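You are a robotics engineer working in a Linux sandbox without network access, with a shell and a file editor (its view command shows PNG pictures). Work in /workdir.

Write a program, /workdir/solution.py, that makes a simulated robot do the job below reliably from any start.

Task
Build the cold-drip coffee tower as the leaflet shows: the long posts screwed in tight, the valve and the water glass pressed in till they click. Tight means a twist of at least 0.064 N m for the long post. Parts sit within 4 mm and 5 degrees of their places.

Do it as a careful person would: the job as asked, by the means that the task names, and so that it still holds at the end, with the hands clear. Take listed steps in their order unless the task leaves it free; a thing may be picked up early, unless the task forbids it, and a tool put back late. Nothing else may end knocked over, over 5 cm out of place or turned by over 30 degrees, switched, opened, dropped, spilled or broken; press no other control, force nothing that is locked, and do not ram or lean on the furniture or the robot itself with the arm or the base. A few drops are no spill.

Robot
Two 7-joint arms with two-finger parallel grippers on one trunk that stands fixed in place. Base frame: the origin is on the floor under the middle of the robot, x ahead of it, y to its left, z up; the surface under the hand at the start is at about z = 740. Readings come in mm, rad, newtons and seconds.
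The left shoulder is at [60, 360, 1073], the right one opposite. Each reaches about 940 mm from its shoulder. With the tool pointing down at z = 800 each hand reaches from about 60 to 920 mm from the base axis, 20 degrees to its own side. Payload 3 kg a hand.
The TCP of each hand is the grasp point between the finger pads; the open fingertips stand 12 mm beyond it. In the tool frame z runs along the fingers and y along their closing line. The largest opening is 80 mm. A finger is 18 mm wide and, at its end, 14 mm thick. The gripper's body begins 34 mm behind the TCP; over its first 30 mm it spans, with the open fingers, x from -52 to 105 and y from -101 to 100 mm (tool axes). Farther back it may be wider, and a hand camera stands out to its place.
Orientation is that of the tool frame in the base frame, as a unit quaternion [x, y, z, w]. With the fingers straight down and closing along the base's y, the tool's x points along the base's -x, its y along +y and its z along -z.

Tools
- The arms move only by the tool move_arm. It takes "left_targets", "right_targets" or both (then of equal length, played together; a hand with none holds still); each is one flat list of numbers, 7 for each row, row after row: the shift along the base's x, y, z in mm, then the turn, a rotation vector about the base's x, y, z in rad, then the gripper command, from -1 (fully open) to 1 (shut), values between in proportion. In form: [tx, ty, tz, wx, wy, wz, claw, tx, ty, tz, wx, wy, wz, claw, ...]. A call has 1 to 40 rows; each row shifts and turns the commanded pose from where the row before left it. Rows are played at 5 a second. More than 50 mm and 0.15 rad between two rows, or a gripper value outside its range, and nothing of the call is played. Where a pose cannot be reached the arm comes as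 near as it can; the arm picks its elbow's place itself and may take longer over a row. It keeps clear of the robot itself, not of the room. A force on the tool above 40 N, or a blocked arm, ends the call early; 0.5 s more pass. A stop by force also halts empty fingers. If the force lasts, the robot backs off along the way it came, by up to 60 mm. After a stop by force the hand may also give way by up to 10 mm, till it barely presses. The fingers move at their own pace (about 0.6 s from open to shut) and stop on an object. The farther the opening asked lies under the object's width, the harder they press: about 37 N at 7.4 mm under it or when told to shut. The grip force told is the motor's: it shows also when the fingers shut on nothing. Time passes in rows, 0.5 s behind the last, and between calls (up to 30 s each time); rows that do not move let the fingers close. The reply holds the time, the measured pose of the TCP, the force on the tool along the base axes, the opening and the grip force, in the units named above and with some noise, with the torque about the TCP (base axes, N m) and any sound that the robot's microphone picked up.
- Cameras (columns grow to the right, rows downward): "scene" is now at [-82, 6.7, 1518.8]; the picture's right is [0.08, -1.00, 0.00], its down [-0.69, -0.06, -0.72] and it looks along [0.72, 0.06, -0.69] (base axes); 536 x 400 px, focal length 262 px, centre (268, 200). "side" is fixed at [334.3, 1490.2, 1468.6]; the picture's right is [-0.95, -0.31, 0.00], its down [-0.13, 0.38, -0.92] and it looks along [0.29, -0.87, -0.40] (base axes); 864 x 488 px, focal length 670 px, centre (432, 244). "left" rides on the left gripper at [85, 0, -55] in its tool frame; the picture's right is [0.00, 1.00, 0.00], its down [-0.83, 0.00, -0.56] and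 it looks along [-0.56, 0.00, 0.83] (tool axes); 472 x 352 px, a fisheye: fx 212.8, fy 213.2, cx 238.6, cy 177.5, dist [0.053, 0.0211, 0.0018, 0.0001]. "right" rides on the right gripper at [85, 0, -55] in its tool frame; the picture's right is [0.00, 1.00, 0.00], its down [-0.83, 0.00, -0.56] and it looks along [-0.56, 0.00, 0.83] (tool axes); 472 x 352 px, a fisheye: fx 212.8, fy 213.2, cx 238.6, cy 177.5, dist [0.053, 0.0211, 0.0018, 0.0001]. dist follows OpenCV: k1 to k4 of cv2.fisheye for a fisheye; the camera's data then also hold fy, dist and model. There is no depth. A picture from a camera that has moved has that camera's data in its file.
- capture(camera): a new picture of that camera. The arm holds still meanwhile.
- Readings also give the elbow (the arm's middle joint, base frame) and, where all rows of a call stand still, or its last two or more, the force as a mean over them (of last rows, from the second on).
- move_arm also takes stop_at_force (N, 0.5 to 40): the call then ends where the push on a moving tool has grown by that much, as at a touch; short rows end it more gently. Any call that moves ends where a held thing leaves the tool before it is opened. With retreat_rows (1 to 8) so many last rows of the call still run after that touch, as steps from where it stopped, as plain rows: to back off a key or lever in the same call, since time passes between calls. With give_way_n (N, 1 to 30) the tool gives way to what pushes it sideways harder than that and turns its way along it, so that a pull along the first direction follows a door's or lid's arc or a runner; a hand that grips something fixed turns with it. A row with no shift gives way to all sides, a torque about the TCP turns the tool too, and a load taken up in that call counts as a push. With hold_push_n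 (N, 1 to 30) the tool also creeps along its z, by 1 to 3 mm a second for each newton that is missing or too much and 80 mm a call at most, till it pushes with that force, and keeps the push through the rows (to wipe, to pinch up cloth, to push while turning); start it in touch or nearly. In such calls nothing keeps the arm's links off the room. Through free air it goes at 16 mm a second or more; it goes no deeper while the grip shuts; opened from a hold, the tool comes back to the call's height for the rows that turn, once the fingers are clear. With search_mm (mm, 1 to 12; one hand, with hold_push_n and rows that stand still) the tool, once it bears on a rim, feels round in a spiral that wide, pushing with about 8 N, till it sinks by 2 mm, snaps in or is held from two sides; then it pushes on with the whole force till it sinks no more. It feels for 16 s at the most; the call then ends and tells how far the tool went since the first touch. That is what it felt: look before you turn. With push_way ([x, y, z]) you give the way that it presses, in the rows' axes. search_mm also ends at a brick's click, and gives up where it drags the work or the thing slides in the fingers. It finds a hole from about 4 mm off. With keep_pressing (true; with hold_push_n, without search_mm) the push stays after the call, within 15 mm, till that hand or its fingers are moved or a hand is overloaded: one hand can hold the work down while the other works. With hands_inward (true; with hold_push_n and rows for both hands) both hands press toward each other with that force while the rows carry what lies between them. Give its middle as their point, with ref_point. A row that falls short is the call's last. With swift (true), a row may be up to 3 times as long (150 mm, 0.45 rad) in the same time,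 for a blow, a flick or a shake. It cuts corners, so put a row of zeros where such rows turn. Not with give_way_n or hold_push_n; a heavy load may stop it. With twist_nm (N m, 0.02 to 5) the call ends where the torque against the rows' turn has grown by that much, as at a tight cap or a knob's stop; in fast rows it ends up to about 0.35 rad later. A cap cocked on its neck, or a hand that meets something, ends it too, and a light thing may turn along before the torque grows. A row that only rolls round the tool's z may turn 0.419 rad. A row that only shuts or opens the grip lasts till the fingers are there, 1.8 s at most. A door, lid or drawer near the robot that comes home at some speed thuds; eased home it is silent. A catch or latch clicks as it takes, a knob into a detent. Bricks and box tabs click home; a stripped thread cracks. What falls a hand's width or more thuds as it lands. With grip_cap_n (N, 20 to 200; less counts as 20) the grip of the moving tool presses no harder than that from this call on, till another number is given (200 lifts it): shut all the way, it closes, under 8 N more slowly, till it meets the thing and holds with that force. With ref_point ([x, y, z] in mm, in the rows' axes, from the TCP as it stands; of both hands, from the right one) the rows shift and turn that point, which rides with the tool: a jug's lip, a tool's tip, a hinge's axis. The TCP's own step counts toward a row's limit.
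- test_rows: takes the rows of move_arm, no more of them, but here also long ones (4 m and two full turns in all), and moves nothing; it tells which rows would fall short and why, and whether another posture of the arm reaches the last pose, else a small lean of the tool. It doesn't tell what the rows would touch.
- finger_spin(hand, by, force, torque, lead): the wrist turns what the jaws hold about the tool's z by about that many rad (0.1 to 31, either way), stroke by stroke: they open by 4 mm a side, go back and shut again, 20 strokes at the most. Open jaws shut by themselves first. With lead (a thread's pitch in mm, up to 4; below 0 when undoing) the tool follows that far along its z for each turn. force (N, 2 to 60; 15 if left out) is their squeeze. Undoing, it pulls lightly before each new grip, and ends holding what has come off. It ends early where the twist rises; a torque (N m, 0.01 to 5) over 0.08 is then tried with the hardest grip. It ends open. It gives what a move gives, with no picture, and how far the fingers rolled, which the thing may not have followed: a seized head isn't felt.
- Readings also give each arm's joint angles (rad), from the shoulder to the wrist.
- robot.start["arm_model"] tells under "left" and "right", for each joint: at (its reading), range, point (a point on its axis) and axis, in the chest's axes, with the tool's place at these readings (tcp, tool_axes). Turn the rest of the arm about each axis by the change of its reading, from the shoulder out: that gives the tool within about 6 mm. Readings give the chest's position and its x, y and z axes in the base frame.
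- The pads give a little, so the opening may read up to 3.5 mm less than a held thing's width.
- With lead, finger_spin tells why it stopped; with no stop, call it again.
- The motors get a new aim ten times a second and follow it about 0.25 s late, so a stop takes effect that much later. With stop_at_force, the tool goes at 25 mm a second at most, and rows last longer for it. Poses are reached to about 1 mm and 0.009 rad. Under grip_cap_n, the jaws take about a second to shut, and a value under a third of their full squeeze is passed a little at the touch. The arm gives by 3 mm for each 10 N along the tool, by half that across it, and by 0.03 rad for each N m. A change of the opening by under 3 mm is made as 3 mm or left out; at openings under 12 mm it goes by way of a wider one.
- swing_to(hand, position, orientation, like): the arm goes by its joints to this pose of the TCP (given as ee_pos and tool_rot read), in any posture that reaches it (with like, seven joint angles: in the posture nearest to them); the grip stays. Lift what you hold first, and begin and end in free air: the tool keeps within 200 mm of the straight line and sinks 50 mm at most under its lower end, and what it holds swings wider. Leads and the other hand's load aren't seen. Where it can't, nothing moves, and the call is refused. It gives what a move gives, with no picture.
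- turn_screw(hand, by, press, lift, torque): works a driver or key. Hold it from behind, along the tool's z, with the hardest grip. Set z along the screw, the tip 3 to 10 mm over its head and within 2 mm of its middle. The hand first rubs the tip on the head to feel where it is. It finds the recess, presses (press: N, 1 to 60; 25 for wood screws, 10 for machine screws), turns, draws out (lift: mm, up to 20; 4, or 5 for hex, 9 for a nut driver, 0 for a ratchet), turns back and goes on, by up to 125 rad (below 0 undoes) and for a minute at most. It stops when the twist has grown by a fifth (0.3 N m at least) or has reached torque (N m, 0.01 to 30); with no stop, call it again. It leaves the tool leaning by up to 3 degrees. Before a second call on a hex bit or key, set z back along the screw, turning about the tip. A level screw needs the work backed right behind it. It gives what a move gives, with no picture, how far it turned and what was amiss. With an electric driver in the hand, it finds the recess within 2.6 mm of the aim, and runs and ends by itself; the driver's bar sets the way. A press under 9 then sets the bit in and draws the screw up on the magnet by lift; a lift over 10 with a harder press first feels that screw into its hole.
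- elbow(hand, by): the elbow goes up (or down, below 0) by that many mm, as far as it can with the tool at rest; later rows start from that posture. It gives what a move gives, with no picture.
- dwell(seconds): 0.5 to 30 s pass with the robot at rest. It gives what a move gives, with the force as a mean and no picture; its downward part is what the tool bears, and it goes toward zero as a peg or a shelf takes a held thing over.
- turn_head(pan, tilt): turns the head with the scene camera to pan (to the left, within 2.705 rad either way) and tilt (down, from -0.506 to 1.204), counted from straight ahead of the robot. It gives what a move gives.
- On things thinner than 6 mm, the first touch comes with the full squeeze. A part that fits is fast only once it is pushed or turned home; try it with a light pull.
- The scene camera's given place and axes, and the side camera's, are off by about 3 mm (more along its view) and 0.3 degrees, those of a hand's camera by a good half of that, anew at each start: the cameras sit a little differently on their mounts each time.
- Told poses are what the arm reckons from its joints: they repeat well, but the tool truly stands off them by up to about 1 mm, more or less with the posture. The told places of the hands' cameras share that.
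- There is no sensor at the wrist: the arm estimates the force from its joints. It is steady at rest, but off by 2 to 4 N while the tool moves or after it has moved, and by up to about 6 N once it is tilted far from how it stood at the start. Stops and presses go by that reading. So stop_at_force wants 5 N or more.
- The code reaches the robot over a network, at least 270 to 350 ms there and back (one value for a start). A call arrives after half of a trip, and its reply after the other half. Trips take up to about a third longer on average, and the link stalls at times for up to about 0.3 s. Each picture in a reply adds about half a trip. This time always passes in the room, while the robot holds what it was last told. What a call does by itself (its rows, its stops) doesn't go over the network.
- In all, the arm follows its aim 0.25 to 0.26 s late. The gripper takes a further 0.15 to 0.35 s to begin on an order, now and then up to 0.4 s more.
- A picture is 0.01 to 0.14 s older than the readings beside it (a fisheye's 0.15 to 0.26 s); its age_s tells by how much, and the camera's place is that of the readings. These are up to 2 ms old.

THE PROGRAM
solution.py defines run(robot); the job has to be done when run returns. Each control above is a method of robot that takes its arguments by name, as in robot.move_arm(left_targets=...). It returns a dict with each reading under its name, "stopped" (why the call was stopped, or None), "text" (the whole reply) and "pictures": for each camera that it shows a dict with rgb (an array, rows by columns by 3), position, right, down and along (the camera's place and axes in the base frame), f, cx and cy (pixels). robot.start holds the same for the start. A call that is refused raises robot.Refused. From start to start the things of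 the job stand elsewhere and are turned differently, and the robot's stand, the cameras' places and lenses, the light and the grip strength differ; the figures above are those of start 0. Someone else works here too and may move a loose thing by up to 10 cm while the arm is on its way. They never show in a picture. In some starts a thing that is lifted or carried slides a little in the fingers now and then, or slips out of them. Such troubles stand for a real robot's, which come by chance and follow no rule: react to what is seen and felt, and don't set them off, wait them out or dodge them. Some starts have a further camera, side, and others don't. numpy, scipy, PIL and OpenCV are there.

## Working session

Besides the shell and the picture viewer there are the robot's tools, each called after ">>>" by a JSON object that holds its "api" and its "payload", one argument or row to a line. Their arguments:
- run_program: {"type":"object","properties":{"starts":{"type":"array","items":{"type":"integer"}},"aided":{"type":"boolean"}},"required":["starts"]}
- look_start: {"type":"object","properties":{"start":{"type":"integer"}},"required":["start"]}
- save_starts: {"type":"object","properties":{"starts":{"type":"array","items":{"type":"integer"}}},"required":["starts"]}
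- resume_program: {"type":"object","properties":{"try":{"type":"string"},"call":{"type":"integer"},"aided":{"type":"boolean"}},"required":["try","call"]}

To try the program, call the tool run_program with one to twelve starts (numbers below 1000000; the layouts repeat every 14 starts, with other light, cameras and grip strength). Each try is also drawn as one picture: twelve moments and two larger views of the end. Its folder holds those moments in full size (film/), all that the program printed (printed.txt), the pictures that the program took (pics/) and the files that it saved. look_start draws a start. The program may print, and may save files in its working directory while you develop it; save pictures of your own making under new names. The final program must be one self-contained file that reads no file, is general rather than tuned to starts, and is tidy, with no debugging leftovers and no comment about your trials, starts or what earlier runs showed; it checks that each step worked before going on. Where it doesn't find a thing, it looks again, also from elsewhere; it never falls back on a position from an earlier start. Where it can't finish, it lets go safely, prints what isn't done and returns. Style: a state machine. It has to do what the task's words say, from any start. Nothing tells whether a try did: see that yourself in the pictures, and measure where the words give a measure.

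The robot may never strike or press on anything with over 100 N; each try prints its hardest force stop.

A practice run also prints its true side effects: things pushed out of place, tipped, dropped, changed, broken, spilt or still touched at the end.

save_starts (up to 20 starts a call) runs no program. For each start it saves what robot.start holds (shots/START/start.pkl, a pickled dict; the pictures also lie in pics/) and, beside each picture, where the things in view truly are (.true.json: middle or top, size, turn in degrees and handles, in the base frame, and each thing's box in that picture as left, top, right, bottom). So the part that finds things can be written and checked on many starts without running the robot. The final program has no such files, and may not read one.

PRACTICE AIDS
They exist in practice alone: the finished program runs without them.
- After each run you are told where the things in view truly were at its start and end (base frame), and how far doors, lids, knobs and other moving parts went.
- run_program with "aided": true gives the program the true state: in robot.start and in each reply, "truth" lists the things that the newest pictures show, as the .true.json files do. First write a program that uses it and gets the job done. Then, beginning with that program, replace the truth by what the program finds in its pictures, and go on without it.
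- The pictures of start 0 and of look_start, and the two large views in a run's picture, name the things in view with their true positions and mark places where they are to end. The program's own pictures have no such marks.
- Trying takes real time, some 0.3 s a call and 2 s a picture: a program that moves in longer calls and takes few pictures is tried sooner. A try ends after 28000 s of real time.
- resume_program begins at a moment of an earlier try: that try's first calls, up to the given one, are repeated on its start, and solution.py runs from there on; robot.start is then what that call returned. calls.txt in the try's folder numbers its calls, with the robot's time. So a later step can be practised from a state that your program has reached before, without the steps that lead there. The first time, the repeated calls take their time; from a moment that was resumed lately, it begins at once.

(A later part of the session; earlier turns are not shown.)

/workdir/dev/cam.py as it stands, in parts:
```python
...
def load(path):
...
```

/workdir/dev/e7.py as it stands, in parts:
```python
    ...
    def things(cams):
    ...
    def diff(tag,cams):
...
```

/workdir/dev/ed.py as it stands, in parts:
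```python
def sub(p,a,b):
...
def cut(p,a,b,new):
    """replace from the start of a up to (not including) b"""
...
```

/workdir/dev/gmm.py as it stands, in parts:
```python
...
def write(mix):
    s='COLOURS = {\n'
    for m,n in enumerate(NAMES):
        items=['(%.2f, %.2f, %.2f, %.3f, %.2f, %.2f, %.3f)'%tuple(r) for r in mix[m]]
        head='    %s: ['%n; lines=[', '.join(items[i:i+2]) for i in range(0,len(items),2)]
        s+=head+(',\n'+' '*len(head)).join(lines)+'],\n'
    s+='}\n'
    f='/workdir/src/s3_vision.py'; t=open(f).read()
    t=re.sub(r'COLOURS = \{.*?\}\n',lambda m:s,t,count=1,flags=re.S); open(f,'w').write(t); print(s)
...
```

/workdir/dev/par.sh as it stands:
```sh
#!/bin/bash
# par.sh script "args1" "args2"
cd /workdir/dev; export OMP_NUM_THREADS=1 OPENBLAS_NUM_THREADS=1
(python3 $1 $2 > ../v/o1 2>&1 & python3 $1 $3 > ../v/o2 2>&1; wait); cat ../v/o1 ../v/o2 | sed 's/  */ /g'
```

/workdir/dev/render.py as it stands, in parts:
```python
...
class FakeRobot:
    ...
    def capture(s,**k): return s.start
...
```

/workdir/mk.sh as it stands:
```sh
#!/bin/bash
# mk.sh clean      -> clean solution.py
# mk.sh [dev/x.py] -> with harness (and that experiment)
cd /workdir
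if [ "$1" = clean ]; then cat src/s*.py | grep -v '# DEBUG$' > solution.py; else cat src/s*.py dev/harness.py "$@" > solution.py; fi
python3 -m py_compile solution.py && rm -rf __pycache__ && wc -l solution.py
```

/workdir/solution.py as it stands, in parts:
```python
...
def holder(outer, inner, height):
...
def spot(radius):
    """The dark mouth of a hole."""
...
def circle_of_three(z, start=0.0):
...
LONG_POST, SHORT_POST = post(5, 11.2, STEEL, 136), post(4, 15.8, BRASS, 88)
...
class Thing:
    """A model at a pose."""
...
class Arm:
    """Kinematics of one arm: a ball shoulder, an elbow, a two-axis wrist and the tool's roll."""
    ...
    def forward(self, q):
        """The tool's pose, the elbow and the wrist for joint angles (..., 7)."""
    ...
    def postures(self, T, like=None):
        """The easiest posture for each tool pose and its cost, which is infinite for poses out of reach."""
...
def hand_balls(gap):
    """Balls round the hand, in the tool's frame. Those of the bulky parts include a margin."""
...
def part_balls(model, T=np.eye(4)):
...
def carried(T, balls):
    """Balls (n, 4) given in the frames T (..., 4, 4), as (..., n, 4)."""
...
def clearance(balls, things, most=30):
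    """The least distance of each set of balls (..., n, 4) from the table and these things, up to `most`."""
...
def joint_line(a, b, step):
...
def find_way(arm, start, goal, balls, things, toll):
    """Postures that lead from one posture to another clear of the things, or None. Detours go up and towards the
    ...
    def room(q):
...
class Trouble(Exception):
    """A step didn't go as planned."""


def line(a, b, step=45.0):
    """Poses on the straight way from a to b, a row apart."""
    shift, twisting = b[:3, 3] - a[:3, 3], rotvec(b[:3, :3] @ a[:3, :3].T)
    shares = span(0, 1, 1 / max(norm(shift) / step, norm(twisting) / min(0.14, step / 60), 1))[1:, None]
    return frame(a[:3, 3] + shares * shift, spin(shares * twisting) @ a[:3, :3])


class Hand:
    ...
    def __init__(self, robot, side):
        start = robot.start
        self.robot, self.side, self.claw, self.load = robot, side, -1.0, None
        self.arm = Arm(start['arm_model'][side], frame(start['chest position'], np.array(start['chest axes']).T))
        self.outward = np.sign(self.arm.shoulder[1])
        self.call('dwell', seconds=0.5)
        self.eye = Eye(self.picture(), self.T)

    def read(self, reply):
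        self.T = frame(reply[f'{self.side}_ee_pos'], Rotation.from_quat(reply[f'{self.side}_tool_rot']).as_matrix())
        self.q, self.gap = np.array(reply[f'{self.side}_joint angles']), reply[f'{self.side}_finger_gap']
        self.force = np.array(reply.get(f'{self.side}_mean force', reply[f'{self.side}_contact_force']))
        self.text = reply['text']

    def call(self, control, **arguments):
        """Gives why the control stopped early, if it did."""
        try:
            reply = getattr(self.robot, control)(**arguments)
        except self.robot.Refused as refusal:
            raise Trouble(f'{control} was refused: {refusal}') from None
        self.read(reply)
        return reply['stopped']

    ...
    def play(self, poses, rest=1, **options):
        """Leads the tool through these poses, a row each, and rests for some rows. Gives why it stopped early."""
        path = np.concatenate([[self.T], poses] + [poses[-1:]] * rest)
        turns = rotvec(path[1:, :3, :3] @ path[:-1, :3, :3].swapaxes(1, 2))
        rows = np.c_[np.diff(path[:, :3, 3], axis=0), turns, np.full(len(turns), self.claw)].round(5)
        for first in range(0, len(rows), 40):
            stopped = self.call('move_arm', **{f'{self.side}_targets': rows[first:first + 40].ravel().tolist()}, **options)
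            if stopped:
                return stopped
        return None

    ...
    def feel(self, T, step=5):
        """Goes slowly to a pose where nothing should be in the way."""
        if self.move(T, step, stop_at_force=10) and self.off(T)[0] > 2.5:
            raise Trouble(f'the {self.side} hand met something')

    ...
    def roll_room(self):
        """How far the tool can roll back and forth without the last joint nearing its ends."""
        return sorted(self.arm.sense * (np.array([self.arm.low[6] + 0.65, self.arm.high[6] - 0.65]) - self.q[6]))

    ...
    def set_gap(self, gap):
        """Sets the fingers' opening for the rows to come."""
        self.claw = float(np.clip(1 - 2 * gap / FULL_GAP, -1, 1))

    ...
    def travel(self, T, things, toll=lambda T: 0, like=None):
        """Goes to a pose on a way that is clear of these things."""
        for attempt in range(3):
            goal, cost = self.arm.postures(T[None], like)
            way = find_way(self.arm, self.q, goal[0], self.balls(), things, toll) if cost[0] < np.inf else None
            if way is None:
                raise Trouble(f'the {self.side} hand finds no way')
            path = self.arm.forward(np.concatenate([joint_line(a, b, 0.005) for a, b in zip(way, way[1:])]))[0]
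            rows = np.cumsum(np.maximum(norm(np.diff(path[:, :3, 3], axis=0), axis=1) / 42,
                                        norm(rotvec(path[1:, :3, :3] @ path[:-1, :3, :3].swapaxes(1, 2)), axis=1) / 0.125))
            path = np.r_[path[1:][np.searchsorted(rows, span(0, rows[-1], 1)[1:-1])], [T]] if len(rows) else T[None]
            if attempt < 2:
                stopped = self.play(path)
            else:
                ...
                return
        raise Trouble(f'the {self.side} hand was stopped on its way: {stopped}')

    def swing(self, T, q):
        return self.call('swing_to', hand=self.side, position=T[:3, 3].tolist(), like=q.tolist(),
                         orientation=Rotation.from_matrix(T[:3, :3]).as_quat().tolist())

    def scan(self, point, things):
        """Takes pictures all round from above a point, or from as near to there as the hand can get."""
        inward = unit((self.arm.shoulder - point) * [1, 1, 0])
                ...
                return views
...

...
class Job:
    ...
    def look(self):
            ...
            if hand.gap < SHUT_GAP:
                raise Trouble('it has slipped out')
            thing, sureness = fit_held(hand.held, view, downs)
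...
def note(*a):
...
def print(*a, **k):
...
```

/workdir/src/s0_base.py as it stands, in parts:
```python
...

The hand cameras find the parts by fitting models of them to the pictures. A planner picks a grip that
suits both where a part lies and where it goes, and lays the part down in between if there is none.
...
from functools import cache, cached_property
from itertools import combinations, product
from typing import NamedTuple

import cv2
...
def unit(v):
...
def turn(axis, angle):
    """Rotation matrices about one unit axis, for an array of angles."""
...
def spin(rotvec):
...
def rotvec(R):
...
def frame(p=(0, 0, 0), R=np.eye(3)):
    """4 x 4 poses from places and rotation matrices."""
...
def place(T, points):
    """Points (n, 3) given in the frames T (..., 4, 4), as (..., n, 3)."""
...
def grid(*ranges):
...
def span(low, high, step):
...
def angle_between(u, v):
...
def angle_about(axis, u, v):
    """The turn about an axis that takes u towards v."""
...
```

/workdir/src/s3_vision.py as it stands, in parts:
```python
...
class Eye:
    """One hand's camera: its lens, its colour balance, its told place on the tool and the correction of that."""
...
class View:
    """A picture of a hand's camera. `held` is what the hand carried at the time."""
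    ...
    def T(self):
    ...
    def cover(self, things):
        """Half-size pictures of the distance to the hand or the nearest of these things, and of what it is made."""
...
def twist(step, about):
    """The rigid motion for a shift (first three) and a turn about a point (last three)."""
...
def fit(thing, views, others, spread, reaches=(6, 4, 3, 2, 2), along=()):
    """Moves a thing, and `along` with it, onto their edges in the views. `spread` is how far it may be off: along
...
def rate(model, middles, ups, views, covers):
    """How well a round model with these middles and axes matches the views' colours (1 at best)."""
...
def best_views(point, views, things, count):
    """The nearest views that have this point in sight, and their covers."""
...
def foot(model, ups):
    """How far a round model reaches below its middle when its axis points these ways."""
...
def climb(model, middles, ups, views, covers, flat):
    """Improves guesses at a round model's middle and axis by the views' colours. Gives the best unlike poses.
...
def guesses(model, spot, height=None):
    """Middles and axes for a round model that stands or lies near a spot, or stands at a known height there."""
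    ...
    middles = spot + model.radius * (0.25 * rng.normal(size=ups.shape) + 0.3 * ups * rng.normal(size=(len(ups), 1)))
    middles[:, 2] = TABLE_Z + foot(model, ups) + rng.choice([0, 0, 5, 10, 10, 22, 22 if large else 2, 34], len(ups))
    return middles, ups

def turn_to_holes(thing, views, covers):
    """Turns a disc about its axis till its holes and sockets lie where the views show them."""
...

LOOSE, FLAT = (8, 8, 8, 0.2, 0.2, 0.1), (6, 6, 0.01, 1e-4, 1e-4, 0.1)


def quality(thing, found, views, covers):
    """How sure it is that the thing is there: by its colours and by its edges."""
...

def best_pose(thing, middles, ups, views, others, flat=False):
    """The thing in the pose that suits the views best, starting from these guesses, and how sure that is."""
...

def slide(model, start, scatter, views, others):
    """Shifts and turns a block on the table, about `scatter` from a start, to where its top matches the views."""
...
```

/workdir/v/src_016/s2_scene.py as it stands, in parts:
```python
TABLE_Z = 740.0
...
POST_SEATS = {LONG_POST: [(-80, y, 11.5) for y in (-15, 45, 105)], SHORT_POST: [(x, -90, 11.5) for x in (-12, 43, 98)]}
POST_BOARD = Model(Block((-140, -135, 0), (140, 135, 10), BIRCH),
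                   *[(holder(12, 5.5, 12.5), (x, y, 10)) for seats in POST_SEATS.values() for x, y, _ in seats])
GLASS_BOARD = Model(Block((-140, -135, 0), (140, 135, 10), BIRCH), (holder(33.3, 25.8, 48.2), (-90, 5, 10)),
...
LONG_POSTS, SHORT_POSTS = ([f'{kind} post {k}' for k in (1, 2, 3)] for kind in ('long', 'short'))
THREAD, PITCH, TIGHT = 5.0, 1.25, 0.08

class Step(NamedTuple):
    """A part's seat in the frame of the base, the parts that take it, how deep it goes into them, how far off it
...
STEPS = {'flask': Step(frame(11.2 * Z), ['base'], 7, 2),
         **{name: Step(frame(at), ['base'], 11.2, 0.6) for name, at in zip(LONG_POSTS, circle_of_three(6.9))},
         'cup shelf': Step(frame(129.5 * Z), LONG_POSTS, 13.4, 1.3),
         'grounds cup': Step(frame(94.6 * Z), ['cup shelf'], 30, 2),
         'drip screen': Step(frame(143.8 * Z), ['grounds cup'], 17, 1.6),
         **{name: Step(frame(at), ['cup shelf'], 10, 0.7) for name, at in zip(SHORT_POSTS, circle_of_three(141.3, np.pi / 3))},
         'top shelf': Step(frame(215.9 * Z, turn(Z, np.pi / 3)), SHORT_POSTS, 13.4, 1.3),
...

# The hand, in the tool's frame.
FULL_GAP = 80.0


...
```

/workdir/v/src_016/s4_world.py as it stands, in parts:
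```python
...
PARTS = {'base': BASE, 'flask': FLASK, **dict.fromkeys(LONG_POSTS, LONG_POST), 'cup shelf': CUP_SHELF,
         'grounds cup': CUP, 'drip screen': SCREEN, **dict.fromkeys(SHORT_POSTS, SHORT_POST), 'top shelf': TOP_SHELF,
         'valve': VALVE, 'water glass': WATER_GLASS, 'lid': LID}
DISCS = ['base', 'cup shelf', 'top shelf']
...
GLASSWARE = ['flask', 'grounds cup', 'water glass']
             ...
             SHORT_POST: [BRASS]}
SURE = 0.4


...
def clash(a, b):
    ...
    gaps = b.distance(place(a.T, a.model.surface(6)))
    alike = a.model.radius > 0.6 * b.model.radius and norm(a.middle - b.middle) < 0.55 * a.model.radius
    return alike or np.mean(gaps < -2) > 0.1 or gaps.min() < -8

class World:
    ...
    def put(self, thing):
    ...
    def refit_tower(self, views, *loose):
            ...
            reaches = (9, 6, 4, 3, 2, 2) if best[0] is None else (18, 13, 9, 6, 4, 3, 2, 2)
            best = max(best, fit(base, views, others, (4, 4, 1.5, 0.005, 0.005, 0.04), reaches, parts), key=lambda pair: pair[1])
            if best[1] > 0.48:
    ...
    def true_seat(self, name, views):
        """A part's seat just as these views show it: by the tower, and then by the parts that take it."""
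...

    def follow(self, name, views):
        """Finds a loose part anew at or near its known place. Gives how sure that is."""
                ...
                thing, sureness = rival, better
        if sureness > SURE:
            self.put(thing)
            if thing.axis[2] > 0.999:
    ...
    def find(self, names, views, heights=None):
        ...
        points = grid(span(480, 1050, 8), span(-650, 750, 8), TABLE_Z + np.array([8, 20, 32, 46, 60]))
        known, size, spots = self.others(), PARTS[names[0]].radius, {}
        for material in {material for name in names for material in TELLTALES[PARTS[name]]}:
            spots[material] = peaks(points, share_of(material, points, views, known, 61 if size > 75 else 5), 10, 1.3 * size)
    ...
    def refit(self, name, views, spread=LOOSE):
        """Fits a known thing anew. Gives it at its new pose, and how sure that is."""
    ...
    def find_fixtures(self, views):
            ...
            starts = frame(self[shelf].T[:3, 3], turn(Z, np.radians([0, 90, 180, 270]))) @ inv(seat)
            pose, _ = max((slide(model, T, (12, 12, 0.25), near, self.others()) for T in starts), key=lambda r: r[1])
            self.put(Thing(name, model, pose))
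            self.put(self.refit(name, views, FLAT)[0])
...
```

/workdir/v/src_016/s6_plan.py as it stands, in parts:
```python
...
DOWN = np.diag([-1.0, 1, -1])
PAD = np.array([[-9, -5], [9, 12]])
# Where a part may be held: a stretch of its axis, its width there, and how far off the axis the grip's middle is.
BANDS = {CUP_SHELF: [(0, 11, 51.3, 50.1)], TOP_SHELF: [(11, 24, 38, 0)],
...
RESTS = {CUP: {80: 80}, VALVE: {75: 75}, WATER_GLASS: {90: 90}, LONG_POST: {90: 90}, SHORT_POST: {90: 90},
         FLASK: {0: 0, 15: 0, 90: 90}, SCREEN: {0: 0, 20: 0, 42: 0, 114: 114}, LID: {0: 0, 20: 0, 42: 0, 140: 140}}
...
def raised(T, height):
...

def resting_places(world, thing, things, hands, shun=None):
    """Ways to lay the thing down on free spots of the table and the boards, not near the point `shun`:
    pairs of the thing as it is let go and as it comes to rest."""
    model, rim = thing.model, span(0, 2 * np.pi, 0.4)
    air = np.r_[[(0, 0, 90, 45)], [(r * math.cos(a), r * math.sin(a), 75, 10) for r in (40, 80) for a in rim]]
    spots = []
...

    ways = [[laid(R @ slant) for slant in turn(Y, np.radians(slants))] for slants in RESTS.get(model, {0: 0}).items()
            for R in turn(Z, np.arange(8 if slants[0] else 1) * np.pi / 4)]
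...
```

```bash
cd /workdir/dev; cat > /tmp/e1.py <<'EOF'
from ed import *
sub('s0_base.py',"from itertools import combinations, product\n","from itertools import combinations, product\nfrom operator import itemgetter\n")
sub('s2_scene.py',"""                   *[(holder(12, 5.5, 12.5), (x, y, 10)) for seats in POST_SEATS.values() for x, y, _ in seats])""",
"""                   *[(holder(12, 5.5, 12.5), (x, y, 10)) for x, y, _ in POST_SEATS[LONG_POST]],
                   *[(holder(12, 5, 17.5), (x, y, 10)) for x, y, _ in POST_SEATS[SHORT_POST]])""")
sub('s2_scene.py',"THREAD, PITCH, TIGHT = 5.0, 1.25, 0.08","""# A long post's thread: its length, its pitch, the turn through which it surely runs free, and the twist when tight.
THREAD, PITCH, FREE_RUN, TIGHT = 5.0, 1.25, 21.5, 0.08""")
cut('s2_scene.py',"         **{name: Step(frame(at), ['cup shelf'], 10, 0.7)","\n\n# The hand, in","""         **{name: Step(frame(at), ['cup shelf'], 15.8, 0.7)
            for name, at in zip(SHORT_POSTS, circle_of_three(135.5, np.pi / 3))},
         'top shelf': Step(frame(210.2 * Z, turn(Z, np.pi / 3)), SHORT_POSTS, 13.4, 1.3),
         'valve': Step(frame(194.4 * Z), ['top shelf'], 31, 2, clicks=True),
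         'water glass': Step(frame(239.2 * Z), ['valve'], 11, 1.5, clicks=True),
         'lid': Step(frame(311.4 * Z), ['water glass'], 6.7, 2)}""")
sub('s2_scene.py',"""# The hand, in the tool's frame.
FULL_GAP = 80.0
""","""# The hand, in the tool's frame: its widest opening, the one under which it is empty, and its pads' corners in x and z.
FULL_GAP, SHUT_GAP, PAD = 80.0, 1.5, np.array([[-9, -5], [9, 12]])
""")
sub('s6_plan.py',"PAD = np.array([[-9, -5], [9, 12]])\n","")

# ---- vision
sub('s3_vision.py',"LOOSE, FLAT = (8, 8, 8, 0.2, 0.2, 0.1), (6, 6, 0.01, 1e-4, 1e-4, 0.1)\n","LOOSE, FLAT = (8, 8, 8, 0.2, 0.2, 0.1), (6, 6, 0.01, 1e-4, 1e-4, 0.1)\nSURE, CERTAIN = 0.4, 0.6\n")
sub('s4_world.py',"SURE = 0.4\n","")
sub('s3_vision.py',"""    middles[:, 2] = TABLE_Z + foot(model, ups) + rng.choice([0, 0, 5, 10, 10, 22, 22 if large else 2, 34], len(ups))
""","""    if spot[2] < TABLE_Z + 100:
        middles[:, 2] = TABLE_Z + foot(model, ups) + rng.choice([0, 0, 5, 10, 10, 22, 22 if large else 2, 34], len(ups))
""")
cut('s3_vision.py',"def best_pose(thing, middles","def slide(model",'''def polish(thing, sureness, views, covers, others, tries):
    """Shakes a doubtful pose and fits it anew, to get it out of a false fit. Gives the best, and how sure that is."""
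    rng = np.random.default_rng(0)
    for attempt in range(tries):
        if sureness > CERTAIN:
            break
        shake = twist(rng.normal(size=6) * np.repeat([2.5, 0.06 * (1 + attempt % 4)], 3), thing.middle)
        rival, found = fit(thing.at(shake @ thing.T), views, others, LOOSE, (4, 3, 2, 2))
        thing, sureness = max((thing, sureness), (rival, quality(rival, found, views, covers)), key=itemgetter(1))
    return thing, sureness


def best_pose(thing, middles, ups, views, others, flat=False):
    """The thing in the pose that suits the views best, starting from these guesses, and how sure that is."""
    near, covers = best_views(middles.mean(0), views, others, 6)
    poses = climb(thing.model, middles, ups, near, covers, flat) if near else []
    fitted = [fit(turn_to_holes(thing.at(T), near, covers), near, others, FLAT if flat else LOOSE) for T in poses]
    thing, sureness = max([(t, quality(t, found, near, covers)) for t, found in fitted] + [(thing, 0)], key=itemgetter(1))
    if flat or sureness < SURE - 0.05:
        return thing, sureness
    return polish(thing, sureness, near, covers, others, 4 + 24 // len(near))


def fit_held(thing, view, downs):
    """Finds a held thing anew, also where its weight has made it slide or swing between the fingers. `downs` are
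    the ways, in the tool's frame, in which its weight pulled at the last look and pulls now."""
    model, covers, spread = thing.model, [view.cover([])], np.array([0.7, 0.5, 0.7, 0.005, 0.012, 0.01])
    rng, held = np.random.default_rng(0), inv(view.tool) @ thing.T
    slides, blends, swings = rng.uniform([-14, 0, -0.15], [42, 1, 1], (2000, 3)).T * (np.arange(2000) > 0)
    down = unit((np.c_[blends, 1 - blends] @ downs) * [1, 0, 1])
    swings *= np.clip(angle_about(Y, place(held, [model.middle]), down), -1, 1) * (np.arange(2000) % 2)
    poses = frame(slides[:, None] * down, turn(Y, swings)) @ held
    pads = [grid(span(*PAD[:, 0], 3), [side * view.gap / 2], span(*PAD[:, 1], 2.5)) for side in (-1, 1)]
    pinched = np.abs(np.mean([model.distance(place(inv(poses), pad)).min(1) for pad in pads], 0) + 0.8) < 1.8
    poses = view.tool @ poses[pinched]
    fitted, middles = [fit(thing, [view], [], spread)], place(poses, [model.middle])[:, 0]
    score = rate(model, middles, poses[:, :3, 2], [view], covers) if len(poses) else np.array([-9.0])
    while len(fitted) < 7 and score.max() > -9:
        best = score.argmax()
        fitted.append(fit(thing.at(poses[best]), [view], [], 1.5 * spread))
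        score[norm(middles - middles[best], axis=1) + 30 * norm(poses[:, :3, 2] - poses[best, :3, 2], axis=1) < 3] = -9
    rated = np.array([quality(*pair, [view], covers) for pair in fitted])
    note('  held', rated, [round(float(norm(t.middle - thing.middle)), 1) for t, _ in fitted], pinched[0]) if rated.max() > rated[0] + 0.025 or not pinched[0] else None  # DEBUG
    best = np.argmax(np.r_[max(rated[0] + 0.04, SURE - 0.04) if pinched[0] else -9, rated[1:]])
    return fitted[best][0], rated[best]


''')

# ---- world
sub('s4_world.py',"""    alike = a.model.radius > 0.6 * b.model.radius and norm(a.middle - b.middle) < 0.55 * a.model.radius
    return alike or np.mean(gaps < -2) > 0.1 or gaps.min() < -8""",
"""    least = a.model.radius * (0.9 if a.name in GLASSWARE and b.name in GLASSWARE else 0.55)
    crowded = a.model.radius > 0.6 * b.model.radius and norm(a.middle - b.middle) < least
    return crowded or np.mean(gaps < -2) > 0.1 or gaps.min() < -8""")
cut('s4_world.py',"    def follow(self, name, views):","        if sureness > SURE:\n            self.put(thing)",'''    def sits(self, name, views):
        """Whether the views show a part in its seat, rather than above it or beside it."""
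        seat, others = Thing(name, PARTS[name], self.true_seat(name, views)), self.others(name)
        near, covers = best_views(seat.middle, views, others, 6)
        options = [(seat, 0)]
        for height in np.arange(0, STEPS[name].depth + 3, 4) if near else ():
            thing, found = fit(seat.at(frame(height * Z) @ seat.T), near, others, (1, 1, 1, 0.02, 0.02, 0.02), (4, 3, 2, 2))
            options.append((thing, quality(thing, found, near, covers) + 0.05 * (height == 0)))
        thing, sureness = max(options, key=itemgetter(1))
        note('sits', np.array([s for _, s in options[1:]]), thing.middle - seat.middle, np.degrees(angle_between(thing.axis, Z)))  # DEBUG
        self.put(seat)
        return sureness > SURE - 0.05 and norm(thing.middle - seat.middle) < 3.5 and angle_between(thing.axis, Z) < 0.08

    def follow(self, name, views):
        """Finds a loose part anew at or near its known place. Gives how sure that is."""
        (thing, sureness), others = self.refit(name, views, (1.5, 1.5, 1.5, 0.03, 0.03, 0.03)), self.others(name)
        near, covers = best_views(thing.middle, views, others, 6)
        note('follow', sureness, thing.middle - self[name].middle, np.degrees(angle_between(thing.axis, self[name].axis)))  # DEBUG
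        if near and sureness < CERTAIN - 0.05:
            rival, better = max(polish(thing, sureness, near, covers, others, 20),
                                best_pose(thing, *guesses(thing.model, thing.middle), views, others), key=itemgetter(1))
            note('  rival', better, rival.middle - thing.middle, np.degrees(angle_between(thing.axis, rival.axis)))  # DEBUG
            if better > sureness + 0.06:
                thing, sureness = rival, better
''')
sub('s4_world.py',"""        known, size, spots = self.others(), PARTS[names[0]].radius, {}
""","""        for shelf in set(DISCS) & set(self.built):
            points = np.r_[points, self[shelf].middle + grid(span(-72, 72, 8), span(-72, 72, 8), span(10, 100, 15))]
        known, size, spots = self.others(), PARTS[names[0]].radius, {}
""")
sub('s4_world.py',"along), key=lambda pair: pair[1])" if 0 else "reaches, parts), key=lambda pair: pair[1])","reaches, parts), key=itemgetter(1))")
sub('s4_world.py',"for T in starts), key=lambda r: r[1])\n            self.put(Thing(name, model, pose))","for T in starts), key=itemgetter(1))\n            self.put(Thing(name, model, pose))")
sub('s4_world.py',"for T in starts), key=lambda r: r[1])\n        self.table","for T in starts), key=itemgetter(1))\n        self.table")

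# ---- plan
sub('s6_plan.py','''def resting_places(world, thing, things, hands, shun=None):
    """Ways to lay the thing down on free spots of the table and the boards, not near the point `shun`:
    pairs of the thing as it is let go and as it comes to rest."""
    model, rim = thing.model, span(0, 2 * np.pi, 0.4)
''','''def resting_places(world, thing, things, hands, shun=None, rests=None):
    """Ways to lay the thing down on free spots of the table and the boards, not near the point `shun`:
    pairs of the thing as it is let go and as it comes to rest. `rests` stands in for the thing's own slants."""
    model, rim = thing.model, span(0, 2 * np.pi, 0.4)
    rests = rests or RESTS.get(model, {0: 0})
''')
sub('s6_plan.py',"for slants in RESTS.get(model, {0: 0}).items()","for slants in rests.items()")
EOF
python3 /tmp/e1.py && cat > ../src/s7_hand.py <<'EOF'
# -------------------------------------------------------------------------------------------------- hands

class Trouble(Exception):
    """A step didn't go as planned."""


def between(a, b, shares):
    """Poses at these shares of the straight way from a to b."""
    shares = np.asarray(shares, float)[..., None]
    return frame(a[:3, 3] + shares * (b - a)[:3, 3], spin(shares * rotvec(b[:3, :3] @ a[:3, :3].T)) @ a[:3, :3])


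def apart(a, b):
    """The distance and the angle between two poses."""
    return norm((b - a)[:3, 3]), norm(rotvec(b[:3, :3] @ a[:3, :3].T))


def line(a, b, step):
    """Poses on the straight way from a to b, a row apart."""
    distance, angle = apart(a, b)
    return between(a, b, span(0, 1, 1 / max(distance / step, angle / min(0.14, step / 60), 1))[1:])


class Hand:
    """One arm with its gripper and camera. `T` is the tool's measured pose and `aim` the one it was last sent to.
    `load` is the held part, posed in the tool's frame."""

    def __init__(self, robot, side):
        start = robot.start
        self.robot, self.side, self.claw, self.load, self.heard = robot, side, -1.0, None, ''
        self.arm = Arm(start['arm_model'][side], frame(start['chest position'], np.array(start['chest axes']).T))
        self.outward = np.sign(self.arm.shoulder[1])
        self.call('dwell', seconds=0.5)
        self.eye = Eye(self.picture(), self.T)

    @property
    def held(self):
        """The load, posed in the room."""
        return self.load.at(self.T @ self.load.T)

    def call(self, control, **arguments):
        try:
            reply = getattr(self.robot, control)(**arguments)
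        except self.robot.Refused as refusal:
            raise Trouble(f'{control} was refused: {refusal}') from None
        turned = Rotation.from_quat(reply[f'{self.side}_tool_rot']).as_matrix()
        self.T = self.aim = frame(reply[f'{self.side}_ee_pos'], turned)
        self.q, self.gap = np.array(reply[f'{self.side}_joint angles']), reply[f'{self.side}_finger_gap']
        self.heard += str(reply.get('heard') or '')
        return reply

    def picture(self):
        return self.robot.capture(camera=self.side)['pictures'][self.side]

    def look(self):
        view = View(self.picture(), self.eye, self.gap)
        self.T = view.tool
        return view

    def near(self, T, distance):
        return np.all(np.array(apart(self.T, T)) < [distance, distance / 100])

    def play(self, poses, rest=1, **options):
        """Leads the tool through these poses, a row each, and rests for some rows. Gives why it stopped early."""
        path = np.concatenate([[self.aim], poses] + [poses[-1:]] * rest)
        turns = rotvec(path[1:, :3, :3] @ path[:-1, :3, :3].swapaxes(1, 2))
        rows = np.c_[np.diff(path[:, :3, 3], axis=0), turns, np.full(len(turns), self.claw)].round(5)
        for first in range(0, len(rows), 40):
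            targets = {f'{self.side}_targets': rows[first:first + 40].ravel().tolist()}
            stopped = self.call('move_arm', **targets, **options)['stopped']
            if stopped:
                return stopped
        if self.near(path[-1], 2):
            self.aim = between(path[-1], self.T, 0.35)
        return None

    def move(self, T, step=45.0, **options):
        return self.play(line(self.aim, T, step), **options)

    def feel(self, T, step=5):
        """Goes slowly to a pose where nothing should be in the way."""
        if self.move(T, step, stop_at_force=10) and not self.near(T, 2.5):
            raise Trouble(f'the {self.side} hand met something')

    def lower(self, distance, force):
        """Goes slowly down. Gives whether it came to push with that force."""
        return bool(self.move(raised(self.aim, -distance), 1.5, stop_at_force=force))

    def roll(self, angle, step=0.4, pitch=0):
        """Turns the tool about its own axis, going ahead by `pitch` for each full turn. Gives how far it turned."""
        start, angles = self.q[6], span(0, angle, step)[1:]
        self.play(self.aim @ frame(np.outer(angles * pitch / (2 * np.pi), Z), turn(Z, angles)))
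        return self.arm.sense * (self.q[6] - start)

    def roll_room(self):
        """How far the tool can roll back and forth without the last joint nearing its ends."""
        return sorted(self.arm.sense * (np.array([self.arm.low[6] + 0.65, self.arm.high[6] - 0.65]) - self.q[6]))

    def set_gap(self, gap):
        """Sets the fingers' opening for the rows to come."""
        self.claw = float(np.clip(1 - 2 * gap / FULL_GAP, -1, 1))

    def grip(self, gap):
        self.set_gap(gap)
        if self.play(self.aim[None], rest=0):
            self.play(self.aim[None], rest=0)

    def balls(self):
        own = hand_balls(round(max(self.gap, FULL_GAP * (1 - self.claw) / 2)))
        return own if self.load is None else np.r_[own, part_balls(self.load.model, self.load.T)]

    def travel(self, T, things, toll=lambda T: 0, like=None):
        """Goes to a pose on a way that is clear of these things."""
        for attempt in range(3):
            goal, cost = self.arm.postures(T[None], like)
            way = find_way(self.arm, self.q, goal[0], self.balls(), things, toll) if cost[0] < np.inf else None
            if way is None:
                raise Trouble(f'the {self.side} hand finds no way')
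            path = self.arm.forward(np.concatenate([joint_line(a, b, 0.005) for a, b in zip(way, way[1:])]))[0]
            rows = np.cumsum(np.maximum(norm(np.diff(path[:, :3, 3], axis=0), axis=1) / 42,
                                        norm(rotvec(path[1:, :3, :3] @ path[:-1, :3, :3].swapaxes(1, 2)), axis=1) / 0.125))
            path = np.r_[path[1:][np.searchsorted(rows, span(0, rows[-1], 1)[1:-1])], [T]] if len(rows) else T[None]
            stopped = self.play(path) if attempt < 2 else self.swing(T, goal[0])
            if self.load and self.gap < SHUT_GAP:
                raise Trouble('it has slipped out')
            if self.near(T, 5):
                return
            if 'force' in (stopped or ''):
                break
        raise Trouble(f'the {self.side} hand was stopped on its way: {stopped}')

    def swing(self, T, q):
        return self.call('swing_to', hand=self.side, position=T[:3, 3].tolist(), like=q.tolist(),
                         orientation=Rotation.from_matrix(T[:3, :3]).as_quat().tolist())['stopped']

    def scan(self, point, things):
        """Takes pictures all round from above a point, or from as near to there as the hand can get."""
        inward = unit((self.arm.shoulder - point) * [1, 1, 0])
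        shifts = grid([0, 50, 100, 150, 200], [0, 50, 100, 150, 200, 260]) @ [Z, inward]
        stations = frame(point * [1, 1, 0] + (TABLE_Z + 220) * Z + shifts[np.argsort(norm(shifts, axis=1))], DOWN)
        rolls = span(self.arm.low[6] + 0.5, self.arm.high[6] - 0.5, 0.4)
        for q, cost in zip(*self.arm.postures(stations)):
            q = np.c_[np.tile(q[:6], (len(rolls), 1)), rolls[::1 if self.q[6] < rolls.mean() else -1]]
            poses = self.arm.forward(q)[0]
            if cost < 1 and min(clearance(carried(poses, self.balls()), things).min(), clearance(self.arm.balls(q), things)[0]) > 22:
                self.travel(poses[0], things, like=q[0])
                views = [self.look()]
                for k in range(1, len(poses) - 3, 4):
                    self.roll(self.arm.sense * (q[k + 3, 6] - q[k - 1, 6]))
                    views.append(self.look())
                return views
        return []

    def park(self, things):
        home = frame(self.arm.shoulder + [380, 190 * self.outward, -50], DOWN)
        if norm(self.T[:3, 3] - home[:3, 3]) > 20:
            self.travel(home, things)


EOF
cd /workdir; ./mk.sh; python3 -m pyflakes solution.py 2>&1 | head; cat dev/lab.py; cat dev/t10.py; cat dev/hv.py
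```

```text
2014 solution.py
python3.13: No module named pyflakes
"""offline helpers: exec the src modules into one namespace"""
import glob,pickle,sys,time,os
sys.path.insert(0,'/workdir/dev')
for f in sorted(glob.glob('/workdir/src/s*.py')):
    exec(compile(open(f).read(),f,'exec'),globals())
exec(compile(open('/workdir/dev/harness.py').read(),'harness','exec'),globals())
from mont import montage
from truth import truth
np.set_printoptions(suppress=True,precision=2,linewidth=170)
def heading(v): return np.arctan2(v[..., 1], v[..., 0])
def L(r): return pickle.load(open('/workdir/runs/%s/pics.pkl'%r,'rb'))
MODELS={'tower base':BASE,'cup shelf':CUP_SHELF,'top shelf':TOP_SHELF,'long post':LONG_POST,'short post':SHORT_POST,'coffee flask':FLASK,'grounds cup':CUP,'drip screen':SCREEN,'drip valve':VALVE,'water glass':WATER_GLASS,'walnut lid':LID}
def LOG(r):
    if isinstance(r,tuple): r=sorted(glob.glob('/workdir/runs/%03d_start%d'%r))[-1].split('/')[-1]
    out=[]
    with open('/workdir/runs/%s/log.pkl'%r,'rb') as f:
        while True:
            try: out.append(pickle.load(f))
            except EOFError: return out
CAMERA = frame((85, 0, -55), np.c_[Y, (-0.8262, 0, -0.5633), (-0.5633, 0, 0.8262)])
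def start_tool(log,h,p):
    r=log[0][2]
    if h in r.get('pictures',{}): return told_pose(p)@inv(told_pose(r['pictures'][h]))@frame(r[h+'_ee_pos'],Rotation.from_quat(r[h+'_tool_rot']).as_matrix())
    return told_pose(p)@inv(CAMERA)
def log_views(log):
    eyes={}; V=[]; gap={'left':80,'right':80}
    for n,(name,k,r) in enumerate(log):
        if not isinstance(r,dict): continue
        for h in gap: gap[h]=r.get(h+'_finger_gap',gap[h])
        if name=='capture' and k['camera'] in gap:
            h=k['camera']; p=r['pictures'][h]; eyes[h]=eyes.get(h) or Eye(p,start_tool(log,h,p))
            v=View(p,eyes[h],gap[h]); v.hand=h; v.truth=r.get('truth'); v.n=n; V.append(v)
    return V,eyes
from render import *
def pose(r,h): return frame(r[h+'_ee_pos'],Rotation.from_quat(r[h+'_tool_rot']).as_matrix())
def TT(r):
    t=r.get('truth') or []; return t['things'] if isinstance(t,dict) else t
name=sys.argv[1]
for no,s in [(16,1),(16,5),(16,8),(16,9)]:
    log=LOG((no,s)); st=load_states(run_dir(no,s))
    n0,_,job=[x for x in st if x[1]=='lift' and x[2].name==name][0]; revive(job); h=job.hand
    caps=[c for c in range(n0,n0+12) if log[c][0]=='capture'][:3]
    for c in caps:
        v=View(log[c][2]['pictures'][h.side],h.eye,h.gap); t=h.load.at(v.tool@h.load.T)
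        tr=[x for x in TT(log[c][2]) if x['name']==TN.get(name,name)][0]
        line_='%d %d truth %s tilt %d'%(s,c,((tr['centre']-t.middle)@v.tool[:3,:3]).round(1),tr['tilt'])
        for sp,re in (((0.7,0.5,0.7,0.005,0.012,0.01),(6,4,3,2,2)),((1,1,1.5,0.02,0.02,0.015),(8,6,4,3,2,2))):
            t2,f=fit(t,[v],[],sp,re); line_+=' | %.2f %s %s'%(f,((t2.middle-t.middle)@v.tool[:3,:3]).round(1),np.degrees(rotvec(t2.T[:3,:3]@t.T[:3,:3].T)@v.tool[:3,:3]).round(1))
        print(line_)
    if s in(1,9): cv2.imwrite('/workdir/v/s%d.png'%s,overlay(v,[t2],2)[...,::-1])
cv2.imwrite('/workdir/v/o.png',np.hstack([cv2.imread('/workdir/v/s%d.png'%s) for s in (1,9)]))
"""hv.py run:start:call:name ... crops of held things (load as in the next saved state)"""
from render import *
ims=[]; cache_={}
for a in sys.argv[1:]:
    no,s,c=map(int,a.split(':')[:3])
    if (no,s) not in cache_: cache_[no,s]=(run_views(no,s),load_states(run_dir(no,s)))
    (log,V,hands),st=cache_[no,s]
    job=revive([x for x in st if x[0]>=c and x[2].hand.load][0][2]); h=job.hand
    while log[c][0]!='capture': c+=1
    v=View(log[c][2]['pictures'][h.side],h.eye,h.gap)
    t=h.load.at(v.tool@h.load.T)
    t2,q=fit_held(t,v); print(a,t.name,q,t2.middle-t.middle)
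    raw=crop(v,t2.at(frame([0,0,0])@t2.T),[t2],400)
    uv,d=v.project(t2.middle); r=max(18,int(t2.model.radius/d*213*1.35)); im=np.pad(np.clip(v.rgb*1.25,0,255).astype(np.uint8),((400,400),(400,400),(0,0))); u,w=uv.astype(int)+400
    ims.append(np.vstack([cv2.resize(im[w-r:w+r,u-r:u+r],(400,400),interpolation=cv2.INTER_CUBIC),raw]))
cv2.imwrite('/workdir/v/hv.png',np.hstack(ims)[...,::-1])Traceback (most recent call last):
  File "/tmp/e1.py", line 1, in <module>
    from ed import *
ModuleNotFoundError: No module named 'ed'
```

```bash
cd /workdir/dev; PYTHONPATH=. python3 /tmp/e1.py && echo applied; ls -t /tmp/bash_jobs.*/ | head -3; d=$(ls -td /tmp/bash_jobs.*/* | sed -n 2p); ls $d; grep -l "def between" /tmp/bash_jobs.*/*/* 2>/dev/null | head
```

```text
applied
0f420fdca2df
cam.py
data.py
dims.py
e1.py
e2.py
e3.py
e4.py
e5.py
e6.py
e7.py
e8.py
ed.py
gmm.py
gv.py
harness.py
hv.py
kin.py
lab.py
lib0.py
lib1.py
mont.py
par.sh
prof.py
pv.py
render.py
t1.py
t10.py
t11.py
t2.py
t3.py
t4.py
t5.py
t6.py
t7.py
t8.py
t9.py
t_arm.py
t_kin.py
train.py
truth.py
x1.py
```

```bash
cd /workdir; cat > src/s7_hand.py <<'EOF'
# -------------------------------------------------------------------------------------------------- hands

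class Trouble(Exception):
    """A step didn't go as planned."""


def between(a, b, shares):
    """Poses at these shares of the straight way from a to b."""
    shares = np.asarray(shares, float)[..., None]
    return frame(a[:3, 3] + shares * (b - a)[:3, 3], spin(shares * rotvec(b[:3, :3] @ a[:3, :3].T)) @ a[:3, :3])


def apart(a, b):
    """The distance and the angle between two poses."""
    return norm((b - a)[:3, 3]), norm(rotvec(b[:3, :3] @ a[:3, :3].T))


def line(a, b, step):
    """Poses on the straight way from a to b, a row apart."""
    distance, angle = apart(a, b)
    return between(a, b, span(0, 1, 1 / max(distance / step, angle / min(0.14, step / 60), 1))[1:])


class Hand:
    """One arm with its gripper and camera. `T` is the tool's measured pose and `aim` the one it was last sent to.
    `load` is the held part, posed in the tool's frame."""

    def __init__(self, robot, side):
        start = robot.start
        self.robot, self.side, self.claw, self.load, self.heard = robot, side, -1.0, None, ''
        self.arm = Arm(start['arm_model'][side], frame(start['chest position'], np.array(start['chest axes']).T))
        self.outward = np.sign(self.arm.shoulder[1])
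        self.call('dwell', seconds=0.5)
        self.eye = Eye(self.picture(), self.T)

    @property
    def held(self):
        """The load, posed in the room."""
        return self.load.at(self.T @ self.load.T)

    def call(self, control, **arguments):
        try:
            reply = getattr(self.robot, control)(**arguments)
        except self.robot.Refused as refusal:
            raise Trouble(f'{control} was refused: {refusal}') from None
        turned = Rotation.from_quat(reply[f'{self.side}_tool_rot']).as_matrix()
        self.T = self.aim = frame(reply[f'{self.side}_ee_pos'], turned)
        self.q, self.gap = np.array(reply[f'{self.side}_joint angles']), reply[f'{self.side}_finger_gap']
        self.heard += str(reply.get('heard') or '')
        return reply

    def picture(self):
        return self.robot.capture(camera=self.side)['pictures'][self.side]

    def look(self):
        view = View(self.picture(), self.eye, self.gap)
        self.T = view.tool
        return view

    def near(self, T, distance):
        return np.all(np.array(apart(self.T, T)) < [distance, distance / 100])

    def play(self, poses, rest=1, **options):
        """Leads the tool through these poses, a row each, and rests for some rows. Gives why it stopped early."""
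        path = np.concatenate([[self.aim], poses] + [poses[-1:]] * rest)
        turns = rotvec(path[1:, :3, :3] @ path[:-1, :3, :3].swapaxes(1, 2))
        rows = np.c_[np.diff(path[:, :3, 3], axis=0), turns, np.full(len(turns), self.claw)].round(5)
        for first in range(0, len(rows), 40):
            targets = {f'{self.side}_targets': rows[first:first + 40].ravel().tolist()}
            stopped = self.call('move_arm', **targets, **options)['stopped']
            if stopped:
                return stopped
        if self.near(path[-1], 2):
            self.aim = between(path[-1], self.T, 0.35)
        return None

    def move(self, T, step=45.0, **options):
        return self.play(line(self.aim, T, step), **options)

    def feel(self, T, step=5):
        """Goes slowly to a pose where nothing should be in the way."""
        if self.move(T, step, stop_at_force=10) and not self.near(T, 2.5):
            raise Trouble(f'the {self.side} hand met something')

    def lower(self, distance, force):
        """Goes slowly down. Gives whether it came to push with that force."""
        return bool(self.move(raised(self.aim, -distance), 1.5, stop_at_force=force))

    def roll(self, angle, step=0.4, pitch=0):
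        """Turns the tool about its own axis, going ahead by `pitch` for each full turn. Gives how far it turned."""
        start, angles = self.q[6], span(0, angle, step)[1:]
        self.play(self.aim @ frame(np.outer(angles * pitch / (2 * np.pi), Z), turn(Z, angles)))
        return self.arm.sense * (self.q[6] - start)

    def roll_room(self):
        """How far the tool can roll back and forth without the last joint nearing its ends."""
        return sorted(self.arm.sense * (np.array([self.arm.low[6] + 0.65, self.arm.high[6] - 0.65]) - self.q[6]))

    def set_gap(self, gap):
        """Sets the fingers' opening for the rows to come."""
        self.claw = float(np.clip(1 - 2 * gap / FULL_GAP, -1, 1))

    def grip(self, gap):
        self.set_gap(gap)
        if self.play(self.aim[None], rest=0):
            self.play(self.aim[None], rest=0)

    def balls(self):
        own = hand_balls(round(max(self.gap, FULL_GAP * (1 - self.claw) / 2)))
        return own if self.load is None else np.r_[own, part_balls(self.load.model, self.load.T)]

    def travel(self, T, things, toll=lambda T: 0, like=None):
        """Goes to a pose on a way that is clear of these things."""
        for attempt in range(3):
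            goal, cost = self.arm.postures(T[None], like)
            way = find_way(self.arm, self.q, goal[0], self.balls(), things, toll) if cost[0] < np.inf else None
            if way is None:
                raise Trouble(f'the {self.side} hand finds no way')
            path = self.arm.forward(np.concatenate([joint_line(a, b, 0.005) for a, b in zip(way, way[1:])]))[0]
            rows = np.cumsum(np.maximum(norm(np.diff(path[:, :3, 3], axis=0), axis=1) / 42,
                                        norm(rotvec(path[1:, :3, :3] @ path[:-1, :3, :3].swapaxes(1, 2)), axis=1) / 0.125))
            path = np.r_[path[1:][np.searchsorted(rows, span(0, rows[-1], 1)[1:-1])], [T]] if len(rows) else T[None]
            stopped = self.play(path) if attempt < 2 else self.swing(T, goal[0])
            if self.load and self.gap < SHUT_GAP:
                raise Trouble('it has slipped out')
            if self.near(T, 5):
                return
            if 'force' in (stopped or ''):
                break
        raise Trouble(f'the {self.side} hand was stopped on its way: {stopped}')

    def swing(self, T, q):
        return self.call('swing_to', hand=self.side, position=T[:3, 3].tolist(), like=q.tolist(),
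                         orientation=Rotation.from_matrix(T[:3, :3]).as_quat().tolist())['stopped']

    def scan(self, point, things):
        """Takes pictures all round from above a point, or from as near to there as the hand can get."""
        inward = unit((self.arm.shoulder - point) * [1, 1, 0])
        shifts = grid([0, 50, 100, 150, 200], [0, 50, 100, 150, 200, 260]) @ [Z, inward]
        stations = frame(point * [1, 1, 0] + (TABLE_Z + 220) * Z + shifts[np.argsort(norm(shifts, axis=1))], DOWN)
        rolls = span(self.arm.low[6] + 0.5, self.arm.high[6] - 0.5, 0.4)
        for q, cost in zip(*self.arm.postures(stations)):
            q = np.c_[np.tile(q[:6], (len(rolls), 1)), rolls[::1 if self.q[6] < rolls.mean() else -1]]
            poses = self.arm.forward(q)[0]
            if cost < 1 and min(clearance(carried(poses, self.balls()), things).min(), clearance(self.arm.balls(q), things)[0]) > 22:
                self.travel(poses[0], things, like=q[0])
                views = [self.look()]
                for k in range(1, len(poses) - 3, 4):
                    self.roll(self.arm.sense * (q[k + 3, 6] - q[k - 1, 6]))
                    views.append(self.look())
                return views
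        return []

    def park(self, things):
        home = frame(self.arm.shoulder + [380, 190 * self.outward, -50], DOWN)
        if norm(self.T[:3, 3] - home[:3, 3]) > 20:
            self.travel(home, things)


EOF
./mk.sh; cat > dev/undef.py <<'EOF'
"""crude check for undefined and unused names in solution.py"""
import ast,builtins,re,sys,symtable
src=open('/workdir/solution.py').read(); t=symtable.symtable(src,'s','exec')
top={s.get_name() for s in t.get_symbols() if s.is_assigned() or s.is_imported() or s.is_namespace()}
def walk(t):
    for s in t.get_symbols():
        if s.is_global() and s.is_referenced() and s.get_name() not in top and not hasattr(builtins,s.get_name()): print('undefined',s.get_name(),'in',t.get_name())
        if t.get_type()=='function' and s.is_local() and not s.is_referenced() and not s.is_parameter() and not s.get_name().startswith(('_','.')) and not any(s.get_name() in c.get_identifiers() for c in t.get_children()): print('unused local',s.get_name(),'in',t.get_name())
    for c in t.get_children(): walk(c)
walk(t)
tree=ast.parse(src)
names=[n.name for n in ast.walk(tree) if isinstance(n,(ast.FunctionDef,ast.ClassDef))]+list(top)
for n in set(names):
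    if len(re.findall(r'\b'+n+r'\b',src))<2 and n not in('run',) and not n.startswith('__'): print('unused',n)
attrs={n.attr for n in ast.walk(tree) if isinstance(n,ast.Attribute) and isinstance(n.ctx,ast.Load) and isinstance(n.value,ast.Name) and n.value.id in('self','hand','world','view','eye','model','thing','step','hold','arm','groping')}
defined=set(names)|{n.attr for n in ast.walk(tree) if isinstance(n,ast.Attribute) and isinstance(n.ctx,ast.Store)}|{n.target.id for n in ast.walk(tree) if isinstance(n,ast.AnnAssign)}|{'CELL','MARGIN'}
print('attrs?',attrs-defined)
EOF
python3 dev/undef.py; cd dev; ./par.sh t3.py "0 1 2 3 4 5 6" "7 8 9 10 11 12 13"
```

```text
2068 solution.py
unused local ranges in surface
unused local k in surface
undefined self in top
unused local kind in genexpr
unused local around in best_views
unused local rim in slide
unused local band in slide
unused local covers in find_fixtures
unused local eye in find_fixtures
unused local elbow in balls
unused local rim in resting_places
unused local margin in resting_places
unused local laid in resting_places
unused local holes in plan_base
unused local poses in widest_gap
unused local n in resume
undefined experiment in resume
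unused _tb
unused persistent_id
unused _tm
unused persistent_load
attrs? set()
0 55s [] 0.54/0.00 0.54/0.49 0.62/0.41 0.68/0.59 0.67/0.55 0.67/0.47 0.64/0.00 0.63/0.00 0.67/0.00
 
1 38s [] 0.60/0.00 0.59/0.48 0.55/0.47 0.67/0.54 0.71/0.53 0.66/0.48 0.64/0.00 0.67/0.00 0.73/0.00
 
2 36s [] 0.53/0.00 0.53/0.43 0.53/0.41 0.67/0.51 0.63/0.50 0.64/0.40 0.55/0.00 0.58/0.00 0.72/0.00
 short post 3 [ 3.1 -3.2 0.6] +0; valve [-1. -0.4 1.6] +3
 [(0.55, 'valve', [898, -224, 764])]
3 39s [] 0.68/0.00 0.60/0.52 0.67/0.50 0.71/0.54 0.69/0.46 0.68/0.46 0.63/0.00 0.65/0.00 0.59/0.00
 
4 35s [] 0.57/0.00 0.57/0.46 0.54/0.47 0.69/0.51 0.68/0.55 0.67/0.51 0.57/0.00 0.65/0.00 0.65/0.00
 
5 41s [] 0.58/0.00 0.61/0.41 0.52/0.48 0.59/0.46 0.57/0.48 0.55/0.43 0.53/0.00 0.56/0.00 0.70/0.00
 valve [-1.4 1.5 0.4] +4
 [(0.53, 'valve', [827, -233, 762])]
6 57s [] 0.65/0.00 0.61/0.50 0.67/0.48 0.69/0.46 0.63/0.47 0.74/0.48 0.62/0.00 0.61/0.00 0.68/0.00
 
7 53s [] 0.58/0.00 0.56/0.48 0.62/0.45 0.70/0.46 0.71/0.49 0.70/0.46 0.65/0.00 0.63/0.00 0.54/0.00
 
8 44s [] 0.59/0.00 0.60/0.43 0.49/0.48 0.67/0.50 0.60/0.53 0.70/0.46 0.66/0.00 0.63/0.00 0.70/0.00
 
9 50s [] 0.55/0.00 0.52/0.44 0.54/0.00 0.65/0.48 0.61/0.51 0.66/0.45 0.60/0.00 0.61/0.00 0.71/0.00
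 
10 54s [] 0.49/0.00 0.49/0.45 0.54/0.41 0.63/0.51 0.63/0.47 0.73/0.44 0.55/0.00 0.62/0.00 0.74/0.00
 
11 53s [] 0.60/0.00 0.50/0.43 0.54/0.40 0.65/0.42 0.64/0.49 0.76/0.48 0.63/0.00 0.63/0.00 0.65/0.00
 
12 40s [] 0.59/0.00 0.55/0.52 0.68/0.00 0.64/0.53 0.61/0.50 0.70/0.46 0.63/0.00 0.63/0.00 0.73/0.00
 
13 37s [] 0.56/0.00 0.55/0.43 0.54/0.47 0.68/0.55 0.70/0.47 0.68/0.46 0.57/0.00 0.67/0.00 0.73/0.00
 
```

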